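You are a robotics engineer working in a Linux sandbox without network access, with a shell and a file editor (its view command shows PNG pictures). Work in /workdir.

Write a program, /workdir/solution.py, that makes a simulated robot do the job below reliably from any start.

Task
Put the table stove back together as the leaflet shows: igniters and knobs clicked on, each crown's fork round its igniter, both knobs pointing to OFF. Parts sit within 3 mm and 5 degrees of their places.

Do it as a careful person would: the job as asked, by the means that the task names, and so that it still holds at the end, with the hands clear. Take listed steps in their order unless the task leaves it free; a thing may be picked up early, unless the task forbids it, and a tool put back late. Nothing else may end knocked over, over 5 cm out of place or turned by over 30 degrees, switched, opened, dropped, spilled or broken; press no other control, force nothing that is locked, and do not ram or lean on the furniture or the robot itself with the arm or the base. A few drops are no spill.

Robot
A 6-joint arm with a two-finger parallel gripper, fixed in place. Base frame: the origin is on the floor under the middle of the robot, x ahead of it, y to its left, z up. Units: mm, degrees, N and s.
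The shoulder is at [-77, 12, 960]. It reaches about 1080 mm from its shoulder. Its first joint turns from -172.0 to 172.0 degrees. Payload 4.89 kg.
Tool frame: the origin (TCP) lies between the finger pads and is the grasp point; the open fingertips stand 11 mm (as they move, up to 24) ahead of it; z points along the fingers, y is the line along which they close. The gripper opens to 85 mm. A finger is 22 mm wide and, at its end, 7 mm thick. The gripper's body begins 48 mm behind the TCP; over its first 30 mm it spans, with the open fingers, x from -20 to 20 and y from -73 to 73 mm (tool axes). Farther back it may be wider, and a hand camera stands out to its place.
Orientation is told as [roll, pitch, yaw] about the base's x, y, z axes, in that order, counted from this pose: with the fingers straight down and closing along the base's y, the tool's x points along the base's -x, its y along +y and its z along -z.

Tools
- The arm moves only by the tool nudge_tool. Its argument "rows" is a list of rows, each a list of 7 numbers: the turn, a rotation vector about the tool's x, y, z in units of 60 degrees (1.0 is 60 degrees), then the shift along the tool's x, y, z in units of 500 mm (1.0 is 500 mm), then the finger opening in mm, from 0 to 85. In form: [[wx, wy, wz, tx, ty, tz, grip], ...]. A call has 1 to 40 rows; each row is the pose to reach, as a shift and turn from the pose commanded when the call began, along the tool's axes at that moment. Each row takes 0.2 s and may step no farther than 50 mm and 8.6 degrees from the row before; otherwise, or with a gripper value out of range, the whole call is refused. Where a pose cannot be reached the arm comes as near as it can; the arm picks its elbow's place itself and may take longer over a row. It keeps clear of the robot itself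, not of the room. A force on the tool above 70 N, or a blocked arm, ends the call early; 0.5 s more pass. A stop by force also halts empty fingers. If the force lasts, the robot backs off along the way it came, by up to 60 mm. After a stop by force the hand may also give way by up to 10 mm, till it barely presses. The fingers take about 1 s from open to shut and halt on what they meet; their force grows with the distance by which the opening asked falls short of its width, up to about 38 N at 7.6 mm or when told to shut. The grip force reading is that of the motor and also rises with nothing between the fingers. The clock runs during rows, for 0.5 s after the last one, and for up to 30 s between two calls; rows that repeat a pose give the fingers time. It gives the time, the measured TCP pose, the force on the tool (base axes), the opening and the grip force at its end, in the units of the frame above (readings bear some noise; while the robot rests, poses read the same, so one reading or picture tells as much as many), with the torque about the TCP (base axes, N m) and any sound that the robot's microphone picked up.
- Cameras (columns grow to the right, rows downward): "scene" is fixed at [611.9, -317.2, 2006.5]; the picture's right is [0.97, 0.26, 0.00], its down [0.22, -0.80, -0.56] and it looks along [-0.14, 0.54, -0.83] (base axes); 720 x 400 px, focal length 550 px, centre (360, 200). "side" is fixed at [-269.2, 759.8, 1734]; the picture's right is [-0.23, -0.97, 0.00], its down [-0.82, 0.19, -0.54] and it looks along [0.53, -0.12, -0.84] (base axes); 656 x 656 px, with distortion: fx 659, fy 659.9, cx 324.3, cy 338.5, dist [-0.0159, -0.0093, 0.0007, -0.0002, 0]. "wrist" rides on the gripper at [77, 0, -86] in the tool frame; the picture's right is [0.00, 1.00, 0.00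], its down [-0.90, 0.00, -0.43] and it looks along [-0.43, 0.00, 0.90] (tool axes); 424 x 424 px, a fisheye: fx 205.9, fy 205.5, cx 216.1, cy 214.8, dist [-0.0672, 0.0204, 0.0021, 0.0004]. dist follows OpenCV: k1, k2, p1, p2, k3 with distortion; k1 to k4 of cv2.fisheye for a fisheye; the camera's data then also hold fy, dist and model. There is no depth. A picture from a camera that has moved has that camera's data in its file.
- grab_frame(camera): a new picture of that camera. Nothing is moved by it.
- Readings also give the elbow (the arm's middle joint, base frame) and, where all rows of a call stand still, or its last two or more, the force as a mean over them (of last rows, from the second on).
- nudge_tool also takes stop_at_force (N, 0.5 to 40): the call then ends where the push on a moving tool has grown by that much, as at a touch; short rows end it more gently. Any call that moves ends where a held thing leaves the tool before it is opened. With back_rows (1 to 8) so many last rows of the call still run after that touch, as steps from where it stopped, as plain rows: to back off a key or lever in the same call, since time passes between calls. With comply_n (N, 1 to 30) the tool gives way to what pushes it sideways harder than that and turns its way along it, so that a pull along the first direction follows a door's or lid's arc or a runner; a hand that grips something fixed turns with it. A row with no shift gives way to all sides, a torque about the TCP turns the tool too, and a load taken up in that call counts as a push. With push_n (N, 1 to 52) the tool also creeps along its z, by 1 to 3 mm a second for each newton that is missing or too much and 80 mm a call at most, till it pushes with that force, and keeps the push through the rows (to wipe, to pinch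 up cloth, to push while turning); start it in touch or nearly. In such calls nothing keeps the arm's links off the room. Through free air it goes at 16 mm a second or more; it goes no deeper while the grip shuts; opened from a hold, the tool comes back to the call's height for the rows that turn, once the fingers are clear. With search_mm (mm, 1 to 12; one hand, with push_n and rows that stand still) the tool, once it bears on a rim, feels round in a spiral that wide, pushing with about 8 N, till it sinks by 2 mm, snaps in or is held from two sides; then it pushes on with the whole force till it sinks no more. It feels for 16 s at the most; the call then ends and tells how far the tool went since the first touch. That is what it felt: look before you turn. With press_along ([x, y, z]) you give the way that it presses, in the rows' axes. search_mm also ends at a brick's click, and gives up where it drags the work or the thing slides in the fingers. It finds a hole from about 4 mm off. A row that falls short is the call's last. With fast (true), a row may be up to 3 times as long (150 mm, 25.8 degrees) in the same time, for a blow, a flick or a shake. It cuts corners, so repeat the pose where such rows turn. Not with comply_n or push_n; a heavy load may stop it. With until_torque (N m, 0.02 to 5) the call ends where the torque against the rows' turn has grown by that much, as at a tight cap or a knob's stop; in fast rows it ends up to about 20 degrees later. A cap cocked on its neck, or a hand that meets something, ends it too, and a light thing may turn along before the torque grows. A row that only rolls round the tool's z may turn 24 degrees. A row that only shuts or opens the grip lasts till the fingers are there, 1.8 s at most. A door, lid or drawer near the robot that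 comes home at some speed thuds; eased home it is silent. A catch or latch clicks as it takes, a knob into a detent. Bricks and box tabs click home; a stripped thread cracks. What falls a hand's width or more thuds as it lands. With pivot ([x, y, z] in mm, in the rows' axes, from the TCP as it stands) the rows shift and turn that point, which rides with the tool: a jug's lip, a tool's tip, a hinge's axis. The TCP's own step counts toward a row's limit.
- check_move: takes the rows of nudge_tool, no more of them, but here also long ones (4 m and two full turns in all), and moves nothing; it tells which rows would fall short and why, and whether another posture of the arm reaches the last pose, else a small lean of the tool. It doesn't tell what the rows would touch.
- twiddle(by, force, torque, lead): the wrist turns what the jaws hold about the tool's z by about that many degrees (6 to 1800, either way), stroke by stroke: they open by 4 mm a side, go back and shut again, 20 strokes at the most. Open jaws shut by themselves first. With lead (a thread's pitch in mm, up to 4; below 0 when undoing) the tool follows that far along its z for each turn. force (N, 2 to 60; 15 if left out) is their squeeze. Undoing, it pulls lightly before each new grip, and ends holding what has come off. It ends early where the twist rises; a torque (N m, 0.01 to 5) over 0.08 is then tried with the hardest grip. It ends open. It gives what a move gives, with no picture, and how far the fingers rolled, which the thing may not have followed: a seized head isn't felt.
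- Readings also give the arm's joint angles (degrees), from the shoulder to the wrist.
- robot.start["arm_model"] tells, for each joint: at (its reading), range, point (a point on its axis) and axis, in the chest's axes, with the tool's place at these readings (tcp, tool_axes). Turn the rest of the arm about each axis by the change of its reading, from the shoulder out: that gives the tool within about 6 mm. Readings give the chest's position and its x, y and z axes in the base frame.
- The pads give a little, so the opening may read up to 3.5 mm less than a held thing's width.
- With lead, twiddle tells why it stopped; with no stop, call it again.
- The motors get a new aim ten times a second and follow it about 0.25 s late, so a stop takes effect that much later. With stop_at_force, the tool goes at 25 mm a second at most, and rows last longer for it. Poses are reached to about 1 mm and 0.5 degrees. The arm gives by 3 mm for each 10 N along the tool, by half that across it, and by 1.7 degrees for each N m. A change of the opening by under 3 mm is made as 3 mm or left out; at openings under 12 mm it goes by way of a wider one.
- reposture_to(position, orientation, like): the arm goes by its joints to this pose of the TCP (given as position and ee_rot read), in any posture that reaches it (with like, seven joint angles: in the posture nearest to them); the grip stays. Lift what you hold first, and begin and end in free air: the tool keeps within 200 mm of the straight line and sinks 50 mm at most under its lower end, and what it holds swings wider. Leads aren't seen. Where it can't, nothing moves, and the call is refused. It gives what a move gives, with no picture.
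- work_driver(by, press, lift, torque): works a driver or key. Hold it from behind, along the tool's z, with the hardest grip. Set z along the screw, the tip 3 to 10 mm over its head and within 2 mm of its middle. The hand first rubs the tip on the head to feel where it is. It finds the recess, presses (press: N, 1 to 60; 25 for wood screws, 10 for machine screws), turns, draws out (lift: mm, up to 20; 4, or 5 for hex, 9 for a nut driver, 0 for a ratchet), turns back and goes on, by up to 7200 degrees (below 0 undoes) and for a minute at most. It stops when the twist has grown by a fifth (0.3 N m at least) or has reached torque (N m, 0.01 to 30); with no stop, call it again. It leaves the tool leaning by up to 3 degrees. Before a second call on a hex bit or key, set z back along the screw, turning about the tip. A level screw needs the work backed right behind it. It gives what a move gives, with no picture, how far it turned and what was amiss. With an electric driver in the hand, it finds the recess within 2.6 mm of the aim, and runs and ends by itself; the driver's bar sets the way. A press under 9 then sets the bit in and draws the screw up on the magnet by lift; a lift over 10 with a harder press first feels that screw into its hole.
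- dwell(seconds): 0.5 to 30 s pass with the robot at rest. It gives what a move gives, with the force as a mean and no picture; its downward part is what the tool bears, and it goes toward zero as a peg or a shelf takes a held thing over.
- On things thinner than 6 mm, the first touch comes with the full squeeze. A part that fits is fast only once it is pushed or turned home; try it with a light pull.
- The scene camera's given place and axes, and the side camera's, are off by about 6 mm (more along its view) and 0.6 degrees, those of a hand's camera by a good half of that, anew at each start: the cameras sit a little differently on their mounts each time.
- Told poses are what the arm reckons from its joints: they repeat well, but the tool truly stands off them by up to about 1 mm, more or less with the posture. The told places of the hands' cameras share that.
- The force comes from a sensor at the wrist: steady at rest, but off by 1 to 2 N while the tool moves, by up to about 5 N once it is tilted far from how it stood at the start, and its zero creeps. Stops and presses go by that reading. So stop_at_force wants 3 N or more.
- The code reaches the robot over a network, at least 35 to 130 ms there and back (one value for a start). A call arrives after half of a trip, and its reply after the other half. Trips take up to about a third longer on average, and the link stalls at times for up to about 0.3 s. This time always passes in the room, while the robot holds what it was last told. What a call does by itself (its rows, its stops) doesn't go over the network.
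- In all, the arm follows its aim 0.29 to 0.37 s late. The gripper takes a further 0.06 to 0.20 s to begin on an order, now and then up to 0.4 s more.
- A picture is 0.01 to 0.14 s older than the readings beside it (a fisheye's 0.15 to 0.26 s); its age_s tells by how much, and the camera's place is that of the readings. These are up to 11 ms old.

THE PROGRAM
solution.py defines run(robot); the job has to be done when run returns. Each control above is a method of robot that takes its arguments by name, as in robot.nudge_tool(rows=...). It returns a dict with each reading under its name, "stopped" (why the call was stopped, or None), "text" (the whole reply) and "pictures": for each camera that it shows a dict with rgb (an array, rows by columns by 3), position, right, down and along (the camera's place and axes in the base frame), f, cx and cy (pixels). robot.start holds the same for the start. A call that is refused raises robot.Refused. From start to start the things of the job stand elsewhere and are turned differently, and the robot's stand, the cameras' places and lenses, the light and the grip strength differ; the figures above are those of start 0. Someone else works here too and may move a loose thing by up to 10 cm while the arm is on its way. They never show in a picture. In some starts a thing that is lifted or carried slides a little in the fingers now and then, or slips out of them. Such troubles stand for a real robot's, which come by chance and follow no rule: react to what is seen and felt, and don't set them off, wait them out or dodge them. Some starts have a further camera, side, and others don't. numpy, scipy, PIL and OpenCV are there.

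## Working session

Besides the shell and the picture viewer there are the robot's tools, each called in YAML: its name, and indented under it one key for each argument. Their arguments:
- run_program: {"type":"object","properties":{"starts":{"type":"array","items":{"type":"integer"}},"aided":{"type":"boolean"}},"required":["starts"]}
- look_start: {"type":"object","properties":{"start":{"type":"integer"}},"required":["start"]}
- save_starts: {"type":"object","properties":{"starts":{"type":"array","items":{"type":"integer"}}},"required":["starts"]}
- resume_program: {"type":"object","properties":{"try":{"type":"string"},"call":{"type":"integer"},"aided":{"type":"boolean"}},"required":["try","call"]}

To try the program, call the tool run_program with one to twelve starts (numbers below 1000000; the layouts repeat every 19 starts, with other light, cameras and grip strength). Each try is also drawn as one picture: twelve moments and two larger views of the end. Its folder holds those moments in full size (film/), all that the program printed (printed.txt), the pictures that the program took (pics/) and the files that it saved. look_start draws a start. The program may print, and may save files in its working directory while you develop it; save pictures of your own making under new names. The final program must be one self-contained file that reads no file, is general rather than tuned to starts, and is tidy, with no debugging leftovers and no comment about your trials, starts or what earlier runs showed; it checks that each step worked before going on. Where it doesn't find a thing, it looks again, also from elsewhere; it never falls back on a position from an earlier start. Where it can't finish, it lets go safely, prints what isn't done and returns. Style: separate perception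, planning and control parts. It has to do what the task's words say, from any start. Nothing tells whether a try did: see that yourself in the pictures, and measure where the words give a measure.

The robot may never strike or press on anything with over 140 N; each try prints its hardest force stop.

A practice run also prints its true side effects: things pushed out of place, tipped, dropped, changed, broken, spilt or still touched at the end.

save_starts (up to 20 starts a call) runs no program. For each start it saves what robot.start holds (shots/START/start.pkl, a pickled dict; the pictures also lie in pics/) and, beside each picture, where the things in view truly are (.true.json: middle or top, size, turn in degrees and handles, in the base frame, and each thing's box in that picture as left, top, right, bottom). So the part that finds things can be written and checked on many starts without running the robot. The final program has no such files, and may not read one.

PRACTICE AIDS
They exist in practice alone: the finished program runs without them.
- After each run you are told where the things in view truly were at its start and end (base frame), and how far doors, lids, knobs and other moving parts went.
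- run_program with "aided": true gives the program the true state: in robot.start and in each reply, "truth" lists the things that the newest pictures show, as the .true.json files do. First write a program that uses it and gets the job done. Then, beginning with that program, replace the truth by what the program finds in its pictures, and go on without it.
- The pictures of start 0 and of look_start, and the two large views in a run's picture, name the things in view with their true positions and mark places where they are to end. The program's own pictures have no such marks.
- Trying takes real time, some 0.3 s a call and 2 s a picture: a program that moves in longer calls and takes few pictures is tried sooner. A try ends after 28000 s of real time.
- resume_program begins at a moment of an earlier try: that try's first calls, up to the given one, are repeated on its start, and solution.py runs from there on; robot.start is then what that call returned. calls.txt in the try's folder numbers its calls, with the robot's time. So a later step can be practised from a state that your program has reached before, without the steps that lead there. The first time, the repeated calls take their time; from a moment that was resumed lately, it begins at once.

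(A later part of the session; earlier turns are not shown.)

```bash
cd /workdir && md5sum solution.py && wc -l solution.py && ls runs | tail -15
```

```text
8f7706d4dfdc8fa7ee7e6a69733a08de  solution.py
2160 solution.py
030_start139
031_start138
032_start138
033_start138
034_start138
035_start140
035_start141
035_start142
035_start143
035_start144
035_start145
035_start146
035_start147
035_start148
035_start149
```

View /workdir/runs/035_start149/film.png

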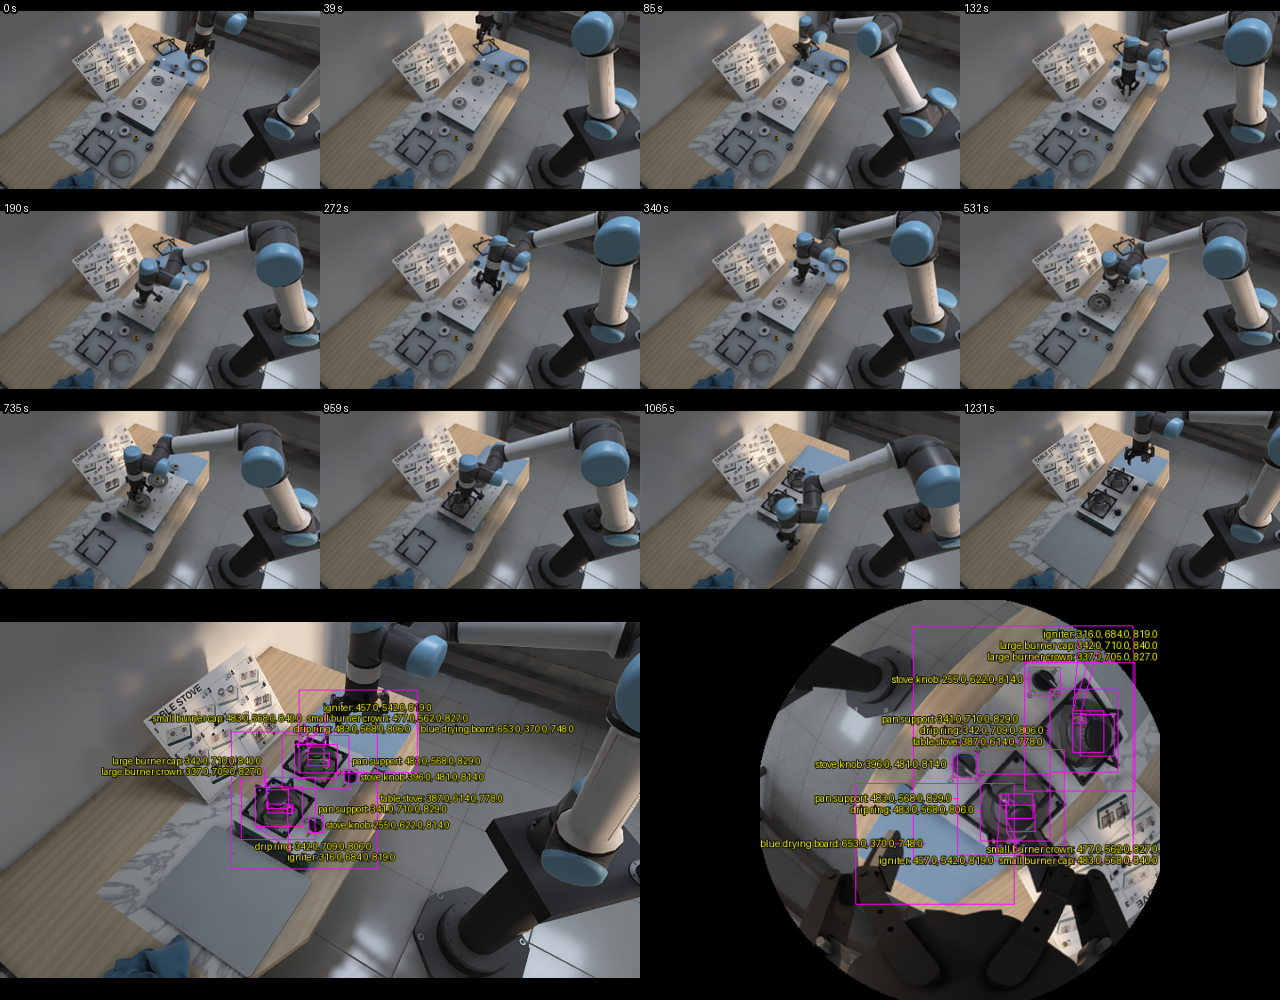

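run_program:
  starts: [150,151,152,153,154,155,156,157,158]

```text
start 150: the program ran to its end; ended at 1139 s after 522 calls; force stops 0; side effects: none; picture: runs/036_start150/film.png
truly, at the start (base frame, mm): table stove middle [423.0, 508.0, 778.0], turned -45.0 degrees; drip ring middle [80.0, 745.0, 754.0], turned -45.0 degrees; mixer tube middle [157.0, 683.0, 761.0], turned 10.0 degrees; large burner crown middle [240.0, 707.0, 758.0], turned -45.0 degrees; large burner cap middle [336.0, 803.0, 756.0], turned -45.0 degrees; pan support middle [236.0, 901.0, 777.0], turned 146.0 degrees; drip ring middle [660.0, 165.0, 754.0], turned -45.0 degrees; mixer tube middle [571.0, 274.0, 761.0], turned -45.0 degrees; small burner crown middle [620.0, 323.0, 758.0], turned -45.0 degrees; small burner cap middle [680.0, 414.0, 756.0], turned -83.0 degrees; pan support middle [827.0, 330.0, 777.0], turned 65.0 degrees; igniter middle [309.0, 741.0, 753.0], turned 61.0 degrees; stove knob middle [141.0, 615.0, 761.0], turned -80.0 degrees; igniter middle [686.0, 299.0, 753.0], turned -173.0 degrees; stove knob middle [552.0, 222.0, 761.0], turned -171.0 degrees; grey drying board middle [179.0, 773.0, 748.0], turned -45.0 degrees
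truly, at the end (base frame, mm): table stove middle [423.0, 508.0, 778.0], turned -45.0 degrees; drip ring middle [518.0, 461.0, 806.0], turned -90.0 degrees; mixer tube middle [377.0, 603.0, 818.0], turned 7.0 degrees; large burner crown middle [373.0, 599.0, 827.0], turned -45.0 degrees; large burner cap middle [377.0, 603.0, 840.0], turned -45.0 degrees; pan support middle [519.0, 462.0, 829.0], turned 135.0 degrees; drip ring middle [377.0, 603.0, 806.0], turned 0.0 degrees; mixer tube middle [518.0, 462.0, 818.0], turned -31.0 degrees; small burner crown middle [512.0, 456.0, 827.0], turned -46.0 degrees; small burner cap middle [518.0, 462.0, 840.0], turned -53.0 degrees; pan support middle [377.0, 604.0, 829.0], turned 135.0 degrees; igniter middle [493.0, 436.0, 819.0], turned -120.0 degrees; stove knob middle [290.0, 516.0, 814.0], turned -45.0 degrees; igniter middle [351.0, 578.0, 819.0], turned -141.0 degrees; stove knob middle [431.0, 375.0, 814.0], turned -45.0 degrees; blue drying board middle [688.0, 264.0, 748.0], turned -45.0 degrees
large burner's mixer tube: the mixer tube has slipped out of the fingers
small burner's pan support: the pan support has slipped out of the fingers
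small burner's knob: the knob has slipped out of the fingers
The stove is assembled.

start 151: the program ran to its end; ended at 1089 s after 492 calls; force stops 0; side effects: none; picture: runs/036_start151/film.png
truly, at the start (base frame, mm): table stove middle [493.0, 579.0, 778.0], turned -45.0 degrees; drip ring middle [162.0, 805.0, 754.0], turned 127.0 degrees; mixer tube middle [260.0, 727.0, 761.0], turned -45.0 degrees; large burner crown middle [311.0, 778.0, 758.0], turned -45.0 degrees; large burner cap middle [406.0, 873.0, 756.0], turned -45.0 degrees; pan support middle [273.0, 938.0, 777.0], turned -45.0 degrees; drip ring middle [730.0, 236.0, 754.0], turned -45.0 degrees; mixer tube middle [624.0, 342.0, 761.0], turned 91.0 degrees; small burner crown middle [691.0, 394.0, 758.0], turned -45.0 degrees; small burner cap middle [766.0, 552.0, 752.0], turned 160.0 degrees; pan support middle [922.0, 372.0, 776.0], turned -176.0 degrees; igniter middle [343.0, 847.0, 753.0], turned 73.0 degrees; stove knob middle [223.0, 687.0, 761.0], turned -23.0 degrees; igniter middle [787.0, 420.0, 753.0], turned 0.0 degrees; stove knob middle [604.0, 269.0, 761.0], turned -152.0 degrees
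truly, at the end (base frame, mm): table stove middle [493.0, 578.0, 778.0], turned -45.0 degrees; drip ring middle [590.0, 532.0, 806.0], turned 85.0 degrees; mixer tube middle [589.0, 533.0, 818.0], turned -77.0 degrees; large burner crown middle [443.0, 670.0, 827.0], turned -46.0 degrees; large burner cap middle [448.0, 674.0, 840.0], turned -60.0 degrees; pan support middle [589.0, 532.0, 829.0], turned -45.0 degrees; drip ring middle [447.0, 673.0, 806.0], turned 0.0 degrees; mixer tube middle [448.0, 673.0, 818.0], turned 151.0 degrees; small burner crown middle [583.0, 526.0, 827.0], turned -46.0 degrees; small burner cap middle [589.0, 532.0, 840.0], turned -156.0 degrees; pan support middle [448.0, 674.0, 829.0], turned -135.0 degrees; igniter middle [563.0, 507.0, 819.0], turned -146.0 degrees; stove knob middle [361.0, 587.0, 814.0], turned -45.0 degrees; igniter middle [422.0, 648.0, 819.0], turned -84.0 degrees; stove knob middle [502.0, 446.0, 814.0], turned -45.0 degrees; blue drying board middle [759.0, 335.0, 748.0], turned -45.0 degrees
The stove is assembled.

start 152: the program ran to its end; ended at 1025 s after 490 calls; force stops 0; side effects: none; picture: runs/036_start152/film.png
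truly, at the start (base frame, mm): table stove middle [317.0, 543.0, 778.0], turned -45.0 degrees; drip ring middle [-26.0, 780.0, 754.0], turned -45.0 degrees; mixer tube middle [106.0, 676.0, 761.0], turned 9.0 degrees; large burner crown middle [134.0, 742.0, 758.0], turned -45.0 degrees; large burner cap middle [230.0, 838.0, 756.0], turned -45.0 degrees; pan support middle [96.0, 902.0, 777.0], turned -45.0 degrees; drip ring middle [578.0, 191.0, 754.0], turned -128.0 degrees; mixer tube middle [465.0, 310.0, 761.0], turned -45.0 degrees; small burner crown middle [514.0, 359.0, 758.0], turned -45.0 degrees; small burner cap middle [644.0, 410.0, 756.0], turned 135.0 degrees; pan support middle [741.0, 309.0, 776.0], turned -56.0 degrees; igniter middle [151.0, 822.0, 753.0], turned 41.0 degrees; stove knob middle [12.0, 637.0, 761.0], turned 21.0 degrees; igniter middle [562.0, 438.0, 753.0], turned -52.0 degrees; stove knob middle [345.0, 286.0, 753.0], turned -41.0 degrees; table stove leaflet middle [617.0, 697.0, 873.0], turned -40.0 degrees
truly, at the end (base frame, mm): table stove middle [317.0, 543.0, 778.0], turned -45.0 degrees; drip ring middle [412.0, 497.0, 806.0], turned -75.0 degrees; mixer tube middle [271.0, 639.0, 818.0], turned -37.0 degrees; large burner crown middle [266.0, 634.0, 827.0], turned -45.0 degrees; large burner cap middle [270.0, 639.0, 840.0], turned -45.0 degrees; pan support middle [412.0, 497.0, 829.0], turned -45.0 degrees; drip ring middle [271.0, 638.0, 806.0], turned -89.0 degrees; mixer tube middle [412.0, 497.0, 818.0], turned -22.0 degrees; small burner crown middle [406.0, 491.0, 827.0], turned -45.0 degrees; small burner cap middle [412.0, 497.0, 840.0], turned 149.0 degrees; pan support middle [271.0, 639.0, 829.0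], turned -45.0 degrees; igniter middle [386.0, 472.0, 819.0], turned -127.0 degrees; stove knob middle [184.0, 552.0, 814.0], turned -45.0 degrees; igniter middle [245.0, 613.0, 819.0], turned -121.0 degrees; stove knob middle [325.0, 410.0, 814.0], turned -45.0 degrees; blue drying board middle [582.0, 299.0, 748.0], turned -45.0 degrees
The stove is assembled.

start 153: the program ran to its end; ended at 1052 s after 456 calls; force stops 0; side effects: none; picture: runs/036_start153/film.png
truly, at the start (base frame, mm): table stove middle [317.0, 543.0, 778.0], turned -45.0 degrees; drip ring middle [-26.0, 780.0, 754.0], turned -45.0 degrees; mixer tube middle [83.0, 692.0, 761.0], turned -45.0 degrees; large burner crown middle [134.0, 742.0, 758.0], turned -45.0 degrees; large burner cap middle [248.0, 835.0, 756.0], turned -78.0 degrees; pan support middle [96.0, 902.0, 777.0], turned -45.0 degrees; drip ring middle [554.0, 167.0, 754.0], turned 132.0 degrees; mixer tube middle [465.0, 310.0, 761.0], turned -45.0 degrees; small burner crown middle [514.0, 359.0, 758.0], turned -45.0 degrees; small burner cap middle [585.0, 518.0, 749.0], turned 97.0 degrees; pan support middle [742.0, 394.0, 776.0], turned -43.0 degrees; igniter middle [204.0, 773.0, 753.0], turned -1.0 degrees; stove knob middle [25.0, 602.0, 759.0], turned 149.0 degrees; igniter middle [561.0, 413.0, 762.0], turned -45.0 degrees; stove knob middle [449.0, 247.0, 761.0], turned -69.0 degrees; blue drying board middle [582.0, 299.0, 748.0], turned -45.0 degrees
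truly, at the end (base frame, mm): table stove middle [317.0, 543.0, 778.0], turned -45.0 degrees; drip ring middle [412.0, 498.0, 806.0], turned -75.0 degrees; mixer tube middle [412.0, 497.0, 818.0], turned -68.0 degrees; large burner crown middle [267.0, 635.0, 827.0], turned -45.0 degrees; large burner cap middle [271.0, 639.0, 840.0], turned -78.0 degrees; pan support middle [271.0, 639.0, 829.0], turned -45.0 degrees; drip ring middle [271.0, 639.0, 806.0], turned -171.0 degrees; mixer tube middle [271.0, 639.0, 818.0], turned 7.0 degrees; small burner crown middle [406.0, 491.0, 827.0], turned -45.0 degrees; small burner cap middle [412.0, 498.0, 840.0], turned 111.0 degrees; pan support middle [412.0, 497.0, 829.0], turned -45.0 degrees; igniter middle [387.0, 471.0, 819.0], turned -117.0 degrees; stove knob middle [184.0, 551.0, 814.0], turned -45.0 degrees; igniter middle [245.0, 613.0, 819.0], turned -32.0 degrees; stove knob middle [325.0, 410.0, 814.0], turned -45.0 degrees; blue drying board middle [582.0, 299.0, 748.0], turned -45.0 degrees
The stove is assembled.

start 154: the program ran to its end; ended at 1105 s after 501 calls; force stops 0; side effects: none; picture: runs/036_start154/film.png
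truly, at the start (base frame, mm): table stove middle [423.0, 437.0, 778.0], turned -45.0 degrees; drip ring middle [80.0, 674.0, 754.0], turned -45.0 degrees; mixer tube middle [190.0, 585.0, 761.0], turned -45.0 degrees; large burner crown middle [240.0, 636.0, 758.0], turned -45.0 degrees; large burner cap middle [336.0, 732.0, 756.0], turned -45.0 degrees; pan support middle [202.0, 796.0, 777.0], turned -45.0 degrees; drip ring middle [629.0, 80.0, 754.0], turned -146.0 degrees; mixer tube middle [559.0, 221.0, 761.0], turned -146.0 degrees; small burner crown middle [620.0, 252.0, 758.0], turned -45.0 degrees; small burner cap middle [722.0, 301.0, 756.0], turned -131.0 degrees; pan support middle [868.0, 264.0, 775.0], turned -46.0 degrees; igniter middle [214.0, 552.0, 753.0], turned -14.0 degrees; stove knob middle [141.0, 544.0, 761.0], turned -80.0 degrees; igniter middle [680.0, 412.0, 745.0], turned 93.0 degrees; stove knob middle [671.0, 213.0, 761.0], turned -1.0 degrees; blue drying board middle [688.0, 193.0, 748.0], turned -45.0 degrees
truly, at the end (base frame, mm): table stove middle [423.0, 437.0, 778.0], turned -45.0 degrees; drip ring middle [519.0, 392.0, 806.0], turned -90.0 degrees; mixer tube middle [378.0, 532.0, 818.0], turned -90.0 degrees; large burner crown middle [373.0, 528.0, 827.0], turned -45.0 degrees; large burner cap middle [377.0, 532.0, 840.0], turned -61.0 degrees; pan support middle [518.0, 392.0, 829.0], turned -45.0 degrees; drip ring middle [377.0, 533.0, 806.0], turned -105.0 degrees; mixer tube middle [518.0, 391.0, 818.0], turned -101.0 degrees; small burner crown middle [511.0, 385.0, 827.0], turned -45.0 degrees; small burner cap middle [518.0, 392.0, 840.0], turned -115.0 degrees; pan support middle [377.0, 533.0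, 829.0], turned -45.0 degrees; igniter middle [493.0, 365.0, 819.0], turned -126.0 degrees; stove knob middle [431.0, 304.0, 814.0], turned -45.0 degrees; igniter middle [351.0, 507.0, 819.0], turned -151.0 degrees; stove knob middle [290.0, 445.0, 814.0], turned -45.0 degrees; blue drying board middle [688.0, 193.0, 748.0], turned -45.0 degrees
large burner's drip ring: the drip ring is no longer where it was seen
The stove is assembled.

start 155: the program ran to its end; ended at 1155 s after 496 calls; force stops 0; side effects: none; picture: runs/036_start155/film.png
truly, at the start (base frame, mm): table stove middle [458.0, 543.0, 778.0], turned -45.0 degrees; drip ring middle [115.0, 780.0, 754.0], turned -45.0 degrees; mixer tube middle [225.0, 692.0, 761.0], turned -45.0 degrees; large burner crown middle [286.0, 751.0, 758.0], turned -118.0 degrees; large burner cap middle [371.0, 838.0, 756.0], turned -45.0 degrees; pan support middle [264.0, 932.0, 777.0], turned 41.0 degrees; drip ring middle [695.0, 200.0, 754.0], turned -45.0 degrees; mixer tube middle [607.0, 310.0, 761.0], turned -45.0 degrees; small burner crown middle [655.0, 359.0, 758.0], turned -45.0 degrees; small burner cap middle [769.0, 482.0, 756.0], turned -70.0 degrees; pan support middle [858.0, 336.0, 777.0], turned 143.0 degrees; igniter middle [213.0, 738.0, 753.0], turned -55.0 degrees; stove knob middle [162.0, 663.0, 761.0], turned -88.0 degrees; igniter middle [742.0, 411.0, 753.0], turned 97.0 degrees; stove knob middle [552.0, 246.0, 761.0], turned -175.0 degrees
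truly, at the end (base frame, mm): table stove middle [458.0, 543.0, 778.0], turned -45.0 degrees; drip ring middle [553.0, 497.0, 806.0], turned -90.0 degrees; mixer tube middle [553.0, 497.0, 818.0], turned -173.0 degrees; large burner crown middle [408.0, 634.0, 827.0], turned -45.0 degrees; large burner cap middle [412.0, 638.0, 840.0], turned -75.0 degrees; pan support middle [553.0, 498.0, 829.0], turned 45.0 degrees; drip ring middle [413.0, 639.0, 806.0], turned -2.0 degrees; mixer tube middle [412.0, 639.0, 818.0], turned -9.0 degrees; small burner crown middle [548.0, 490.0, 827.0], turned -44.0 degrees; small burner cap middle [554.0, 497.0, 840.0], turned -69.0 degrees; pan support middle [412.0, 639.0, 829.0], turned 135.0 degrees; igniter middle [528.0, 471.0, 819.0], turned -127.0 degrees; stove knob middle [325.0, 552.0, 814.0], turned -45.0 degrees; igniter middle [387.0, 613.0, 819.0], turned -145.0 degrees; stove knob middle [467.0, 410.0, 814.0], turned -45.0 degrees; blue drying board middle [723.0, 299.0, 748.0], turned -45.0 degrees
The stove is assembled.

start 156: the program ran to its end; ended at 1330 s after 598 calls; force stops 0; side effects: none; picture: runs/036_start156/film.png
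truly, at the start (base frame, mm): table stove middle [529.0, 543.0, 778.0], turned -45.0 degrees; drip ring middle [186.0, 780.0, 754.0], turned -45.0 degrees; mixer tube middle [258.0, 842.0, 761.0], turned 75.0 degrees; large burner crown middle [359.0, 736.0, 758.0], turned -140.0 degrees; large burner cap middle [414.0, 811.0, 756.0], turned -139.0 degrees; pan support middle [370.0, 962.0, 777.0], turned 134.0 degrees; drip ring middle [766.0, 200.0, 754.0], turned -45.0 degrees; mixer tube middle [564.0, 286.0, 753.0], turned -40.0 degrees; small burner crown middle [701.0, 312.0, 758.0], turned 111.0 degrees; small burner cap middle [809.0, 441.0, 756.0], turned -139.0 degrees; pan support middle [956.0, 321.0, 776.0], turned 116.0 degrees; igniter middle [501.0, 815.0, 750.0], turned -11.0 degrees; stove knob middle [239.0, 602.0, 759.0], turned -116.0 degrees; igniter middle [840.0, 480.0, 753.0], turned -25.0 degrees; stove knob middle [631.0, 232.0, 761.0], turned 74.0 degrees; blue drying board middle [794.0, 299.0, 748.0], turned -45.0 degrees
truly, at the end (base frame, mm): table stove middle [529.0, 543.0, 778.0], turned -45.0 degrees; drip ring middle [625.0, 497.0, 806.0], turned -76.0 degrees; mixer tube middle [624.0, 498.0, 818.0], turned 39.0 degrees; large burner crown middle [479.0, 635.0, 827.0], turned -45.0 degrees; large burner cap middle [483.0, 639.0, 840.0], turned 176.0 degrees; pan support middle [625.0, 497.0, 829.0], turned 135.0 degrees; drip ring middle [482.0, 639.0, 806.0], turned -15.0 degrees; mixer tube middle [483.0, 639.0, 818.0], turned -1.0 degrees; small burner crown middle [618.0, 491.0, 827.0], turned -44.0 degrees; small burner cap middle [624.0, 497.0, 840.0], turned -124.0 degrees; pan support middle [483.0, 639.0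, 829.0], turned 135.0 degrees; igniter middle [599.0, 472.0, 819.0], turned 107.0 degrees; stove knob middle [396.0, 552.0, 814.0], turned -45.0 degrees; igniter middle [457.0, 613.0, 819.0], turned -180.0 degrees; stove knob middle [537.0, 410.0, 814.0], turned -45.0 degrees; blue drying board middle [794.0, 299.0, 748.0], turned -45.0 degrees
small burner's igniter: the igniter has slipped out of the fingers
small burner's igniter: the fingers have met something beside the igniter
small burner's igniter: the fingers have met something beside the igniter
small burner's igniter: the fingers have met something beside the igniter
small burner's igniter: the fingers have not closed on the igniter
large burner's mixer tube: the mixer tube has slipped out of the fingers
The stove is assembled.

start 157: the program ran to its end; ended at 1128 s after 493 calls; force stops 0; side effects: none; picture: runs/036_start157/film.png
truly, at the start (base frame, mm): table stove middle [458.0, 614.0, 778.0], turned -45.0 degrees; drip ring middle [115.0, 851.0, 754.0], turned -45.0 degrees; mixer tube middle [225.0, 762.0, 761.0], turned -45.0 degrees; large burner crown middle [291.0, 831.0, 758.0], turned -9.0 degrees; large burner cap middle [389.0, 938.0, 756.0], turned 64.0 degrees; pan support middle [237.0, 973.0, 777.0], turned -45.0 degrees; drip ring middle [702.0, 236.0, 754.0], turned 88.0 degrees; mixer tube middle [605.0, 390.0, 761.0], turned 149.0 degrees; small burner crown middle [655.0, 429.0, 758.0], turned -45.0 degrees; small burner cap middle [753.0, 527.0, 756.0], turned -45.0 degrees; pan support middle [895.0, 411.0, 775.0], turned -144.0 degrees; igniter middle [207.0, 816.0, 753.0], turned 98.0 degrees; stove knob middle [177.0, 721.0, 761.0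], turned -80.0 degrees; igniter middle [682.0, 500.0, 753.0], turned 67.0 degrees; stove knob middle [492.0, 340.0, 758.0], turned -133.0 degrees
truly, at the end (base frame, mm): table stove middle [458.0, 614.0, 778.0], turned -45.0 degrees; drip ring middle [553.0, 568.0, 806.0], turned -90.0 degrees; mixer tube middle [554.0, 568.0, 818.0], turned -68.0 degrees; large burner crown middle [408.0, 705.0, 827.0], turned -45.0 degrees; large burner cap middle [412.0, 709.0, 840.0], turned 50.0 degrees; pan support middle [554.0, 569.0, 829.0], turned -45.0 degrees; drip ring middle [412.0, 709.0, 806.0], turned 131.0 degrees; mixer tube middle [412.0, 709.0, 818.0], turned -173.0 degrees; small burner crown middle [547.0, 562.0, 827.0], turned -45.0 degrees; small burner cap middle [554.0, 568.0, 840.0], turned -30.0 degrees; pan support middle [412.0, 710.0, 829.0], turned -135.0 degrees; igniter middle [387.0, 684.0, 819.0], turned -148.0 degrees; stove knob middle [325.0, 622.0, 814.0], turned -45.0 degrees; igniter middle [528.0, 542.0, 819.0], turned -128.0 degrees; stove knob middle [467.0, 481.0, 814.0], turned -45.0 degrees; blue drying board middle [723.0, 370.0, 748.0], turned -45.0 degrees
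The stove is assembled.

start 158: the program ran to its end; ended at 1289 s after 541 calls; force stops 0; side effects: none; picture: runs/036_start158/film.png
truly, at the start (base frame, mm): table stove middle [423.0, 508.0, 778.0], turned -45.0 degrees; drip ring middle [80.0, 745.0, 754.0], turned -45.0 degrees; mixer tube middle [177.0, 666.0, 761.0], turned 73.0 degrees; large burner crown middle [240.0, 707.0, 758.0], turned -45.0 degrees; large burner cap middle [365.0, 817.0, 756.0], turned 179.0 degrees; pan support middle [231.0, 895.0, 777.0], turned -134.0 degrees; drip ring middle [660.0, 165.0, 754.0], turned -45.0 degrees; mixer tube middle [551.0, 139.0, 753.0], turned 40.0 degrees; small burner crown middle [591.0, 311.0, 758.0], turned 100.0 degrees; small burner cap middle [711.0, 433.0, 756.0], turned -29.0 degrees; pan support middle [823.0, 267.0, 777.0], turned -139.0 degrees; igniter middle [278.0, 786.0, 753.0], turned 93.0 degrees; stove knob middle [133.0, 570.0, 760.0], turned -171.0 degrees; igniter middle [761.0, 389.0, 753.0], turned 143.0 degrees; stove knob middle [493.0, 199.0, 758.0], turned 121.0 degrees; blue drying board middle [688.0, 264.0, 748.0], turned -45.0 degrees
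truly, at the end (base frame, mm): table stove middle [423.0, 508.0, 778.0], turned -45.0 degrees; drip ring middle [518.0, 462.0, 806.0], turned -90.0 degrees; mixer tube middle [377.0, 604.0, 818.0], turned 73.0 degrees; large burner crown middle [372.0, 599.0, 827.0], turned -45.0 degrees; large burner cap middle [377.0, 603.0, 840.0], turned 178.0 degrees; pan support middle [519.0, 462.0, 829.0], turned -135.0 degrees; drip ring middle [377.0, 603.0, 806.0], turned 1.0 degrees; mixer tube middle [518.0, 462.0, 818.0], turned 71.0 degrees; small burner crown middle [512.0, 455.0, 827.0], turned -46.0 degrees; small burner cap middle [518.0, 462.0, 840.0], turned -29.0 degrees; pan support middle [377.0, 603.0, 829.0], turned -135.0 degrees; igniter middle [493.0, 436.0, 819.0], turned -139.0 degrees; stove knob middle [290.0, 516.0, 814.0], turned -45.0 degrees; igniter middle [351.0, 578.0, 819.0], turned -128.0 degrees; stove knob middle [431.0, 375.0, 814.0], turned -45.0 degrees; blue drying board middle [688.0, 264.0, 748.0], turned -45.0 degrees
small burner's drip ring: the drip ring has slipped out of the fingers
large burner's cap: the large cap has slipped out of the fingers
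large burner's pan support: the pan support has slipped out of the fingers
The stove is assembled.
```

```bash
cd /workdir && cat runs/036_start156/printed.txt && ls runs/036_start156 && ls runs/036_start156/pics | wc -l && sed -n 1,140p runs/036_start156/calls.txt | cut -c1-200
```

```text
small burner's igniter: the igniter has slipped out of the fingers
small burner's igniter: the fingers have met something beside the igniter
small burner's igniter: the fingers have met something beside the igniter
small burner's igniter: the fingers have met something beside the igniter
small burner's igniter: the fingers have not closed on the igniter
large burner's mixer tube: the mixer tube has slipped out of the fingers
The stove is assembled.
calls.txt
film
film.png
pics
printed.txt
solution.py
290
1 8.1 s nudge_tool
2 8.1 s grab_frame
3 11.6 s nudge_tool
4 11.6 s grab_frame
5 14.7 s nudge_tool
6 14.8 s grab_frame
7 19.7 s nudge_tool
8 19.7 s grab_frame
9 23.0 s nudge_tool
10 24.3 s nudge_tool
11 24.4 s grab_frame
12 25.2 s nudge_tool
13 27.3 s nudge_tool
14 28.6 s nudge_tool
15 28.6 s grab_frame
16 29.5 s nudge_tool
17 31.4 s nudge_tool
18 31.4 s grab_frame
19 35.5 s nudge_tool
20 35.6 s grab_frame
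21 37.7 s nudge_tool
22 37.8 s grab_frame
23 40.0 s nudge_tool
24 40.1 s grab_frame
25 42.4 s nudge_tool
26 42.5 s grab_frame
27 44.5 s nudge_tool
28 44.6 s grab_frame
29 66.1 s nudge_tool
30 66.2 s grab_frame
31 70.9 s nudge_tool
32 71.0 s grab_frame
33 76.6 s nudge_tool
34 79.7 s nudge_tool
35 79.8 s grab_frame
36 80.8 s nudge_tool
37 83.0 s nudge_tool
38 84.5 s nudge_tool
39 85.7 s nudge_tool
40 87.0 s nudge_tool
41 90.8 s nudge_tool
42 93.3 s nudge_tool
43 95.5 s nudge_tool
44 96.9 s nudge_tool
45 98.4 s nudge_tool
46 100.7 s nudge_tool
47 100.7 s grab_frame
48 105.2 s nudge_tool
49 105.3 s grab_frame
50 110.2 s nudge_tool
51 111.4 s nudge_tool
52 111.5 s grab_frame
53 112.4 s nudge_tool
54 117.4 s nudge_tool
55 118.7 s nudge_tool
56 120.0 s nudge_tool
57 120.0 s grab_frame
58 123.9 s nudge_tool
59 129.1 s nudge_tool
60 132.2 s nudge_tool
61 133.8 s nudge_tool
62 133.9 s grab_frame
63 134.9 s nudge_tool
64 137.1 s nudge_tool
65 138.6 s nudge_tool
66 139.8 s nudge_tool
67 140.8 s nudge_tool
68 145.8 s nudge_tool
69 147.5 s nudge_tool
70 149.9 s nudge_tool
71 152.1 s nudge_tool
72 153.4 s nudge_tool
73 154.9 s nudge_tool
74 156.3 s nudge_tool
75 159.6 s nudge_tool
76 159.7 s grab_frame
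77 164.1 s nudge_tool
78 164.2 s grab_frame
79 170.7 s nudge_tool
80 170.7 s grab_frame
81 171.7 s nudge_tool
82 174.2 s nudge_tool
83 175.8 s nudge_tool
84 177.3 s nudge_tool
85 178.2 s nudge_tool
86 179.6 s nudge_tool
87 181.7 s nudge_tool
88 181.8 s grab_frame
89 182.8 s nudge_tool
90 184.6 s nudge_tool
91 187.2 s nudge_tool
92 188.6 s nudge_tool
93 190.1 s nudge_tool
94 192.7 s nudge_tool
95 192.8 s grab_frame
96 197.3 s nudge_tool
97 197.4 s grab_frame
98 199.4 s nudge_tool
99 201.9 s nudge_tool
100 201.9 s grab_frame
101 203.0 s nudge_tool
102 207.3 s nudge_tool
103 209.8 s nudge_tool
104 209.8 s grab_frame
105 213.5 s nudge_tool
106 218.0 s nudge_tool
107 223.0 s nudge_tool
108 224.9 s nudge_tool
109 224.9 s grab_frame
110 225.9 s nudge_tool
111 228.4 s nudge_tool
112 230.1 s nudge_tool
113 231.4 s nudge_tool
114 233.2 s nudge_tool
115 234.7 s nudge_tool
116 237.7 s nudge_tool
117 237.8 s grab_frame
118 238.7 s nudge_tool
119 242.9 s nudge_tool
120 245.0 s nudge_tool
121 245.1 s grab_frame
122 249.1 s nudge_tool
123 254.2 s nudge_tool
124 256.3 s nudge_tool
125 261.3 s nudge_tool
126 262.6 s nudge_tool
127 262.6 s grab_frame
128 263.7 s nudge_tool
129 266.2 s nudge_tool
130 267.4 s nudge_tool
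131 269.2 s nudge_tool
132 270.9 s nudge_tool
133 274.2 s nudge_tool
134 274.2 s grab_frame
135 275.3 s nudge_tool
136 279.6 s nudge_tool
137 282.1 s nudge_tool
138 282.1 s grab_frame
139 286.1 s nudge_tool
140 288.7 s nudge_tool
```

View /workdir/runs/036_start156/film.png

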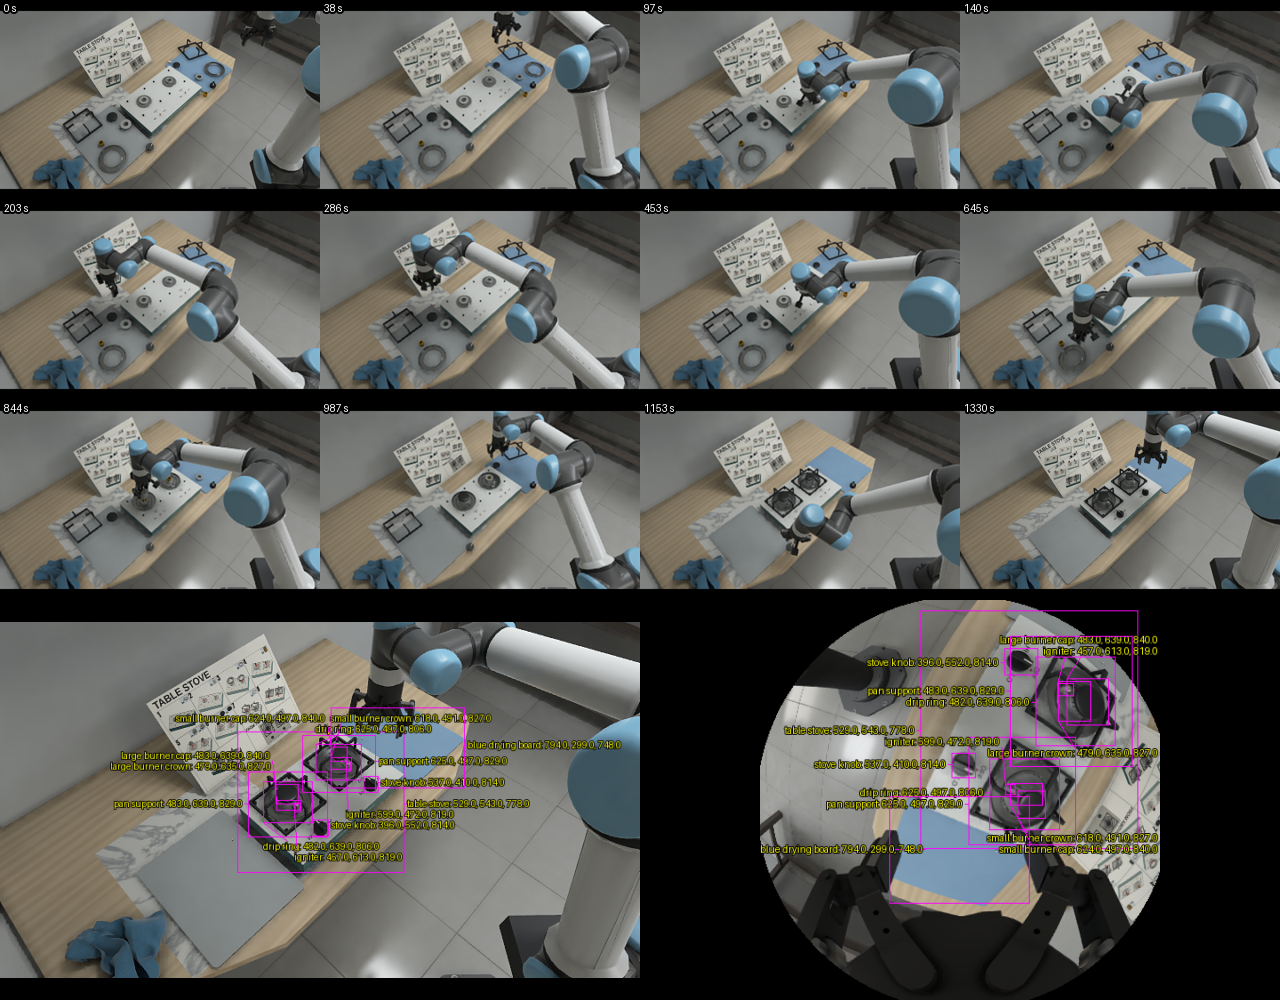

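```bash
cd /workdir && ls src && grep -n "met something beside\|have not closed on\|ATTEMPTS\|TRIES" solution.py
```

```text
00_head.py
10_geometry.py
20_models.py
30_vision.py
33_room.py
35_search.py
40_planning.py
50_arm.py
60_job.py
1958:                return "met something beside"
```

```bash
cd /workdir && ls runs/036_start156/pics | head -80 && sed -n 140,200p runs/036_start156/calls.txt | tr '\n' ';'
```

```text
000_scene.json
000_scene.png
000_side.json
000_side.png
000_wrist.json
000_wrist.png
003_wrist.json
003_wrist.png
005_wrist.json
005_wrist.png
008_wrist.json
008_wrist.png
010_wrist.json
010_wrist.png
014_wrist.json
014_wrist.png
019_wrist.json
019_wrist.png
023_wrist.json
023_wrist.png
025_wrist.json
025_wrist.png
028_wrist.json
028_wrist.png
030_wrist.json
030_wrist.png
032_wrist.json
032_wrist.png
035_wrist.json
035_wrist.png
038_wrist.json
038_wrist.png
040_wrist.json
040_wrist.png
044_wrist.json
044_wrist.png
059_wrist.json
059_wrist.png
062_wrist.json
062_wrist.png
066_wrist.json
066_wrist.png
072_wrist.json
072_wrist.png
079_wrist.json
079_wrist.png
096_wrist.json
096_wrist.png
098_wrist.json
098_wrist.png
101_wrist.json
101_wrist.png
110_wrist.json
110_wrist.png
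118_wrist.json
118_wrist.png
120_wrist.json
120_wrist.png
123_wrist.json
123_wrist.png
128_wrist.json
128_wrist.png
134_wrist.json
134_wrist.png
143_wrist.json
143_wrist.png
148_wrist.json
148_wrist.png
155_wrist.json
155_wrist.png
163_wrist.json
163_wrist.png
167_wrist.json
167_wrist.png
173_wrist.json
173_wrist.png
181_wrist.json
181_wrist.png
185_wrist.json
185_wrist.png
140 288.7 s nudge_tool;141 293.8 s nudge_tool;142 295.0 s nudge_tool;143 295.1 s grab_frame;144 296.3 s nudge_tool;145 298.9 s nudge_tool;146 300.2 s nudge_tool;147 302.1 s nudge_tool;148 305.2 s nudge_tool;149 308.2 s nudge_tool;150 308.3 s grab_frame;151 309.4 s nudge_tool;152 313.8 s nudge_tool;153 316.2 s nudge_tool;154 316.3 s grab_frame;155 322.7 s nudge_tool;156 327.8 s nudge_tool;157 329.5 s nudge_tool;158 334.5 s nudge_tool;159 335.8 s nudge_tool;160 335.8 s grab_frame;161 336.9 s nudge_tool;162 339.5 s nudge_tool;163 340.8 s nudge_tool;164 342.6 s nudge_tool;165 346.4 s nudge_tool;166 349.7 s nudge_tool;167 349.8 s grab_frame;168 350.9 s nudge_tool;169 355.1 s nudge_tool;170 357.6 s nudge_tool;171 357.7 s grab_frame;172 364.2 s nudge_tool;173 365.8 s nudge_tool;174 370.9 s nudge_tool;175 371.1 s grab_frame;176 372.1 s nudge_tool;177 374.9 s nudge_tool;178 376.8 s nudge_tool;179 378.3 s nudge_tool;180 379.7 s nudge_tool;181 381.3 s nudge_tool;182 383.2 s nudge_tool;183 385.6 s nudge_tool;184 385.7 s grab_frame;185 386.8 s nudge_tool;186 391.1 s nudge_tool;187 393.5 s nudge_tool;188 393.6 s grab_frame;189 398.0 s nudge_tool;190 399.6 s nudge_tool;191 404.7 s nudge_tool;192 406.7 s nudge_tool;193 406.8 s grab_frame;194 408.0 s nudge_tool;195 410.5 s nudge_tool;196 412.1 s nudge_tool;197 413.6 s nudge_tool;198 415.6 s nudge_tool;199 418.1 s nudge_tool;200 423.2 s nudge_tool;
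```

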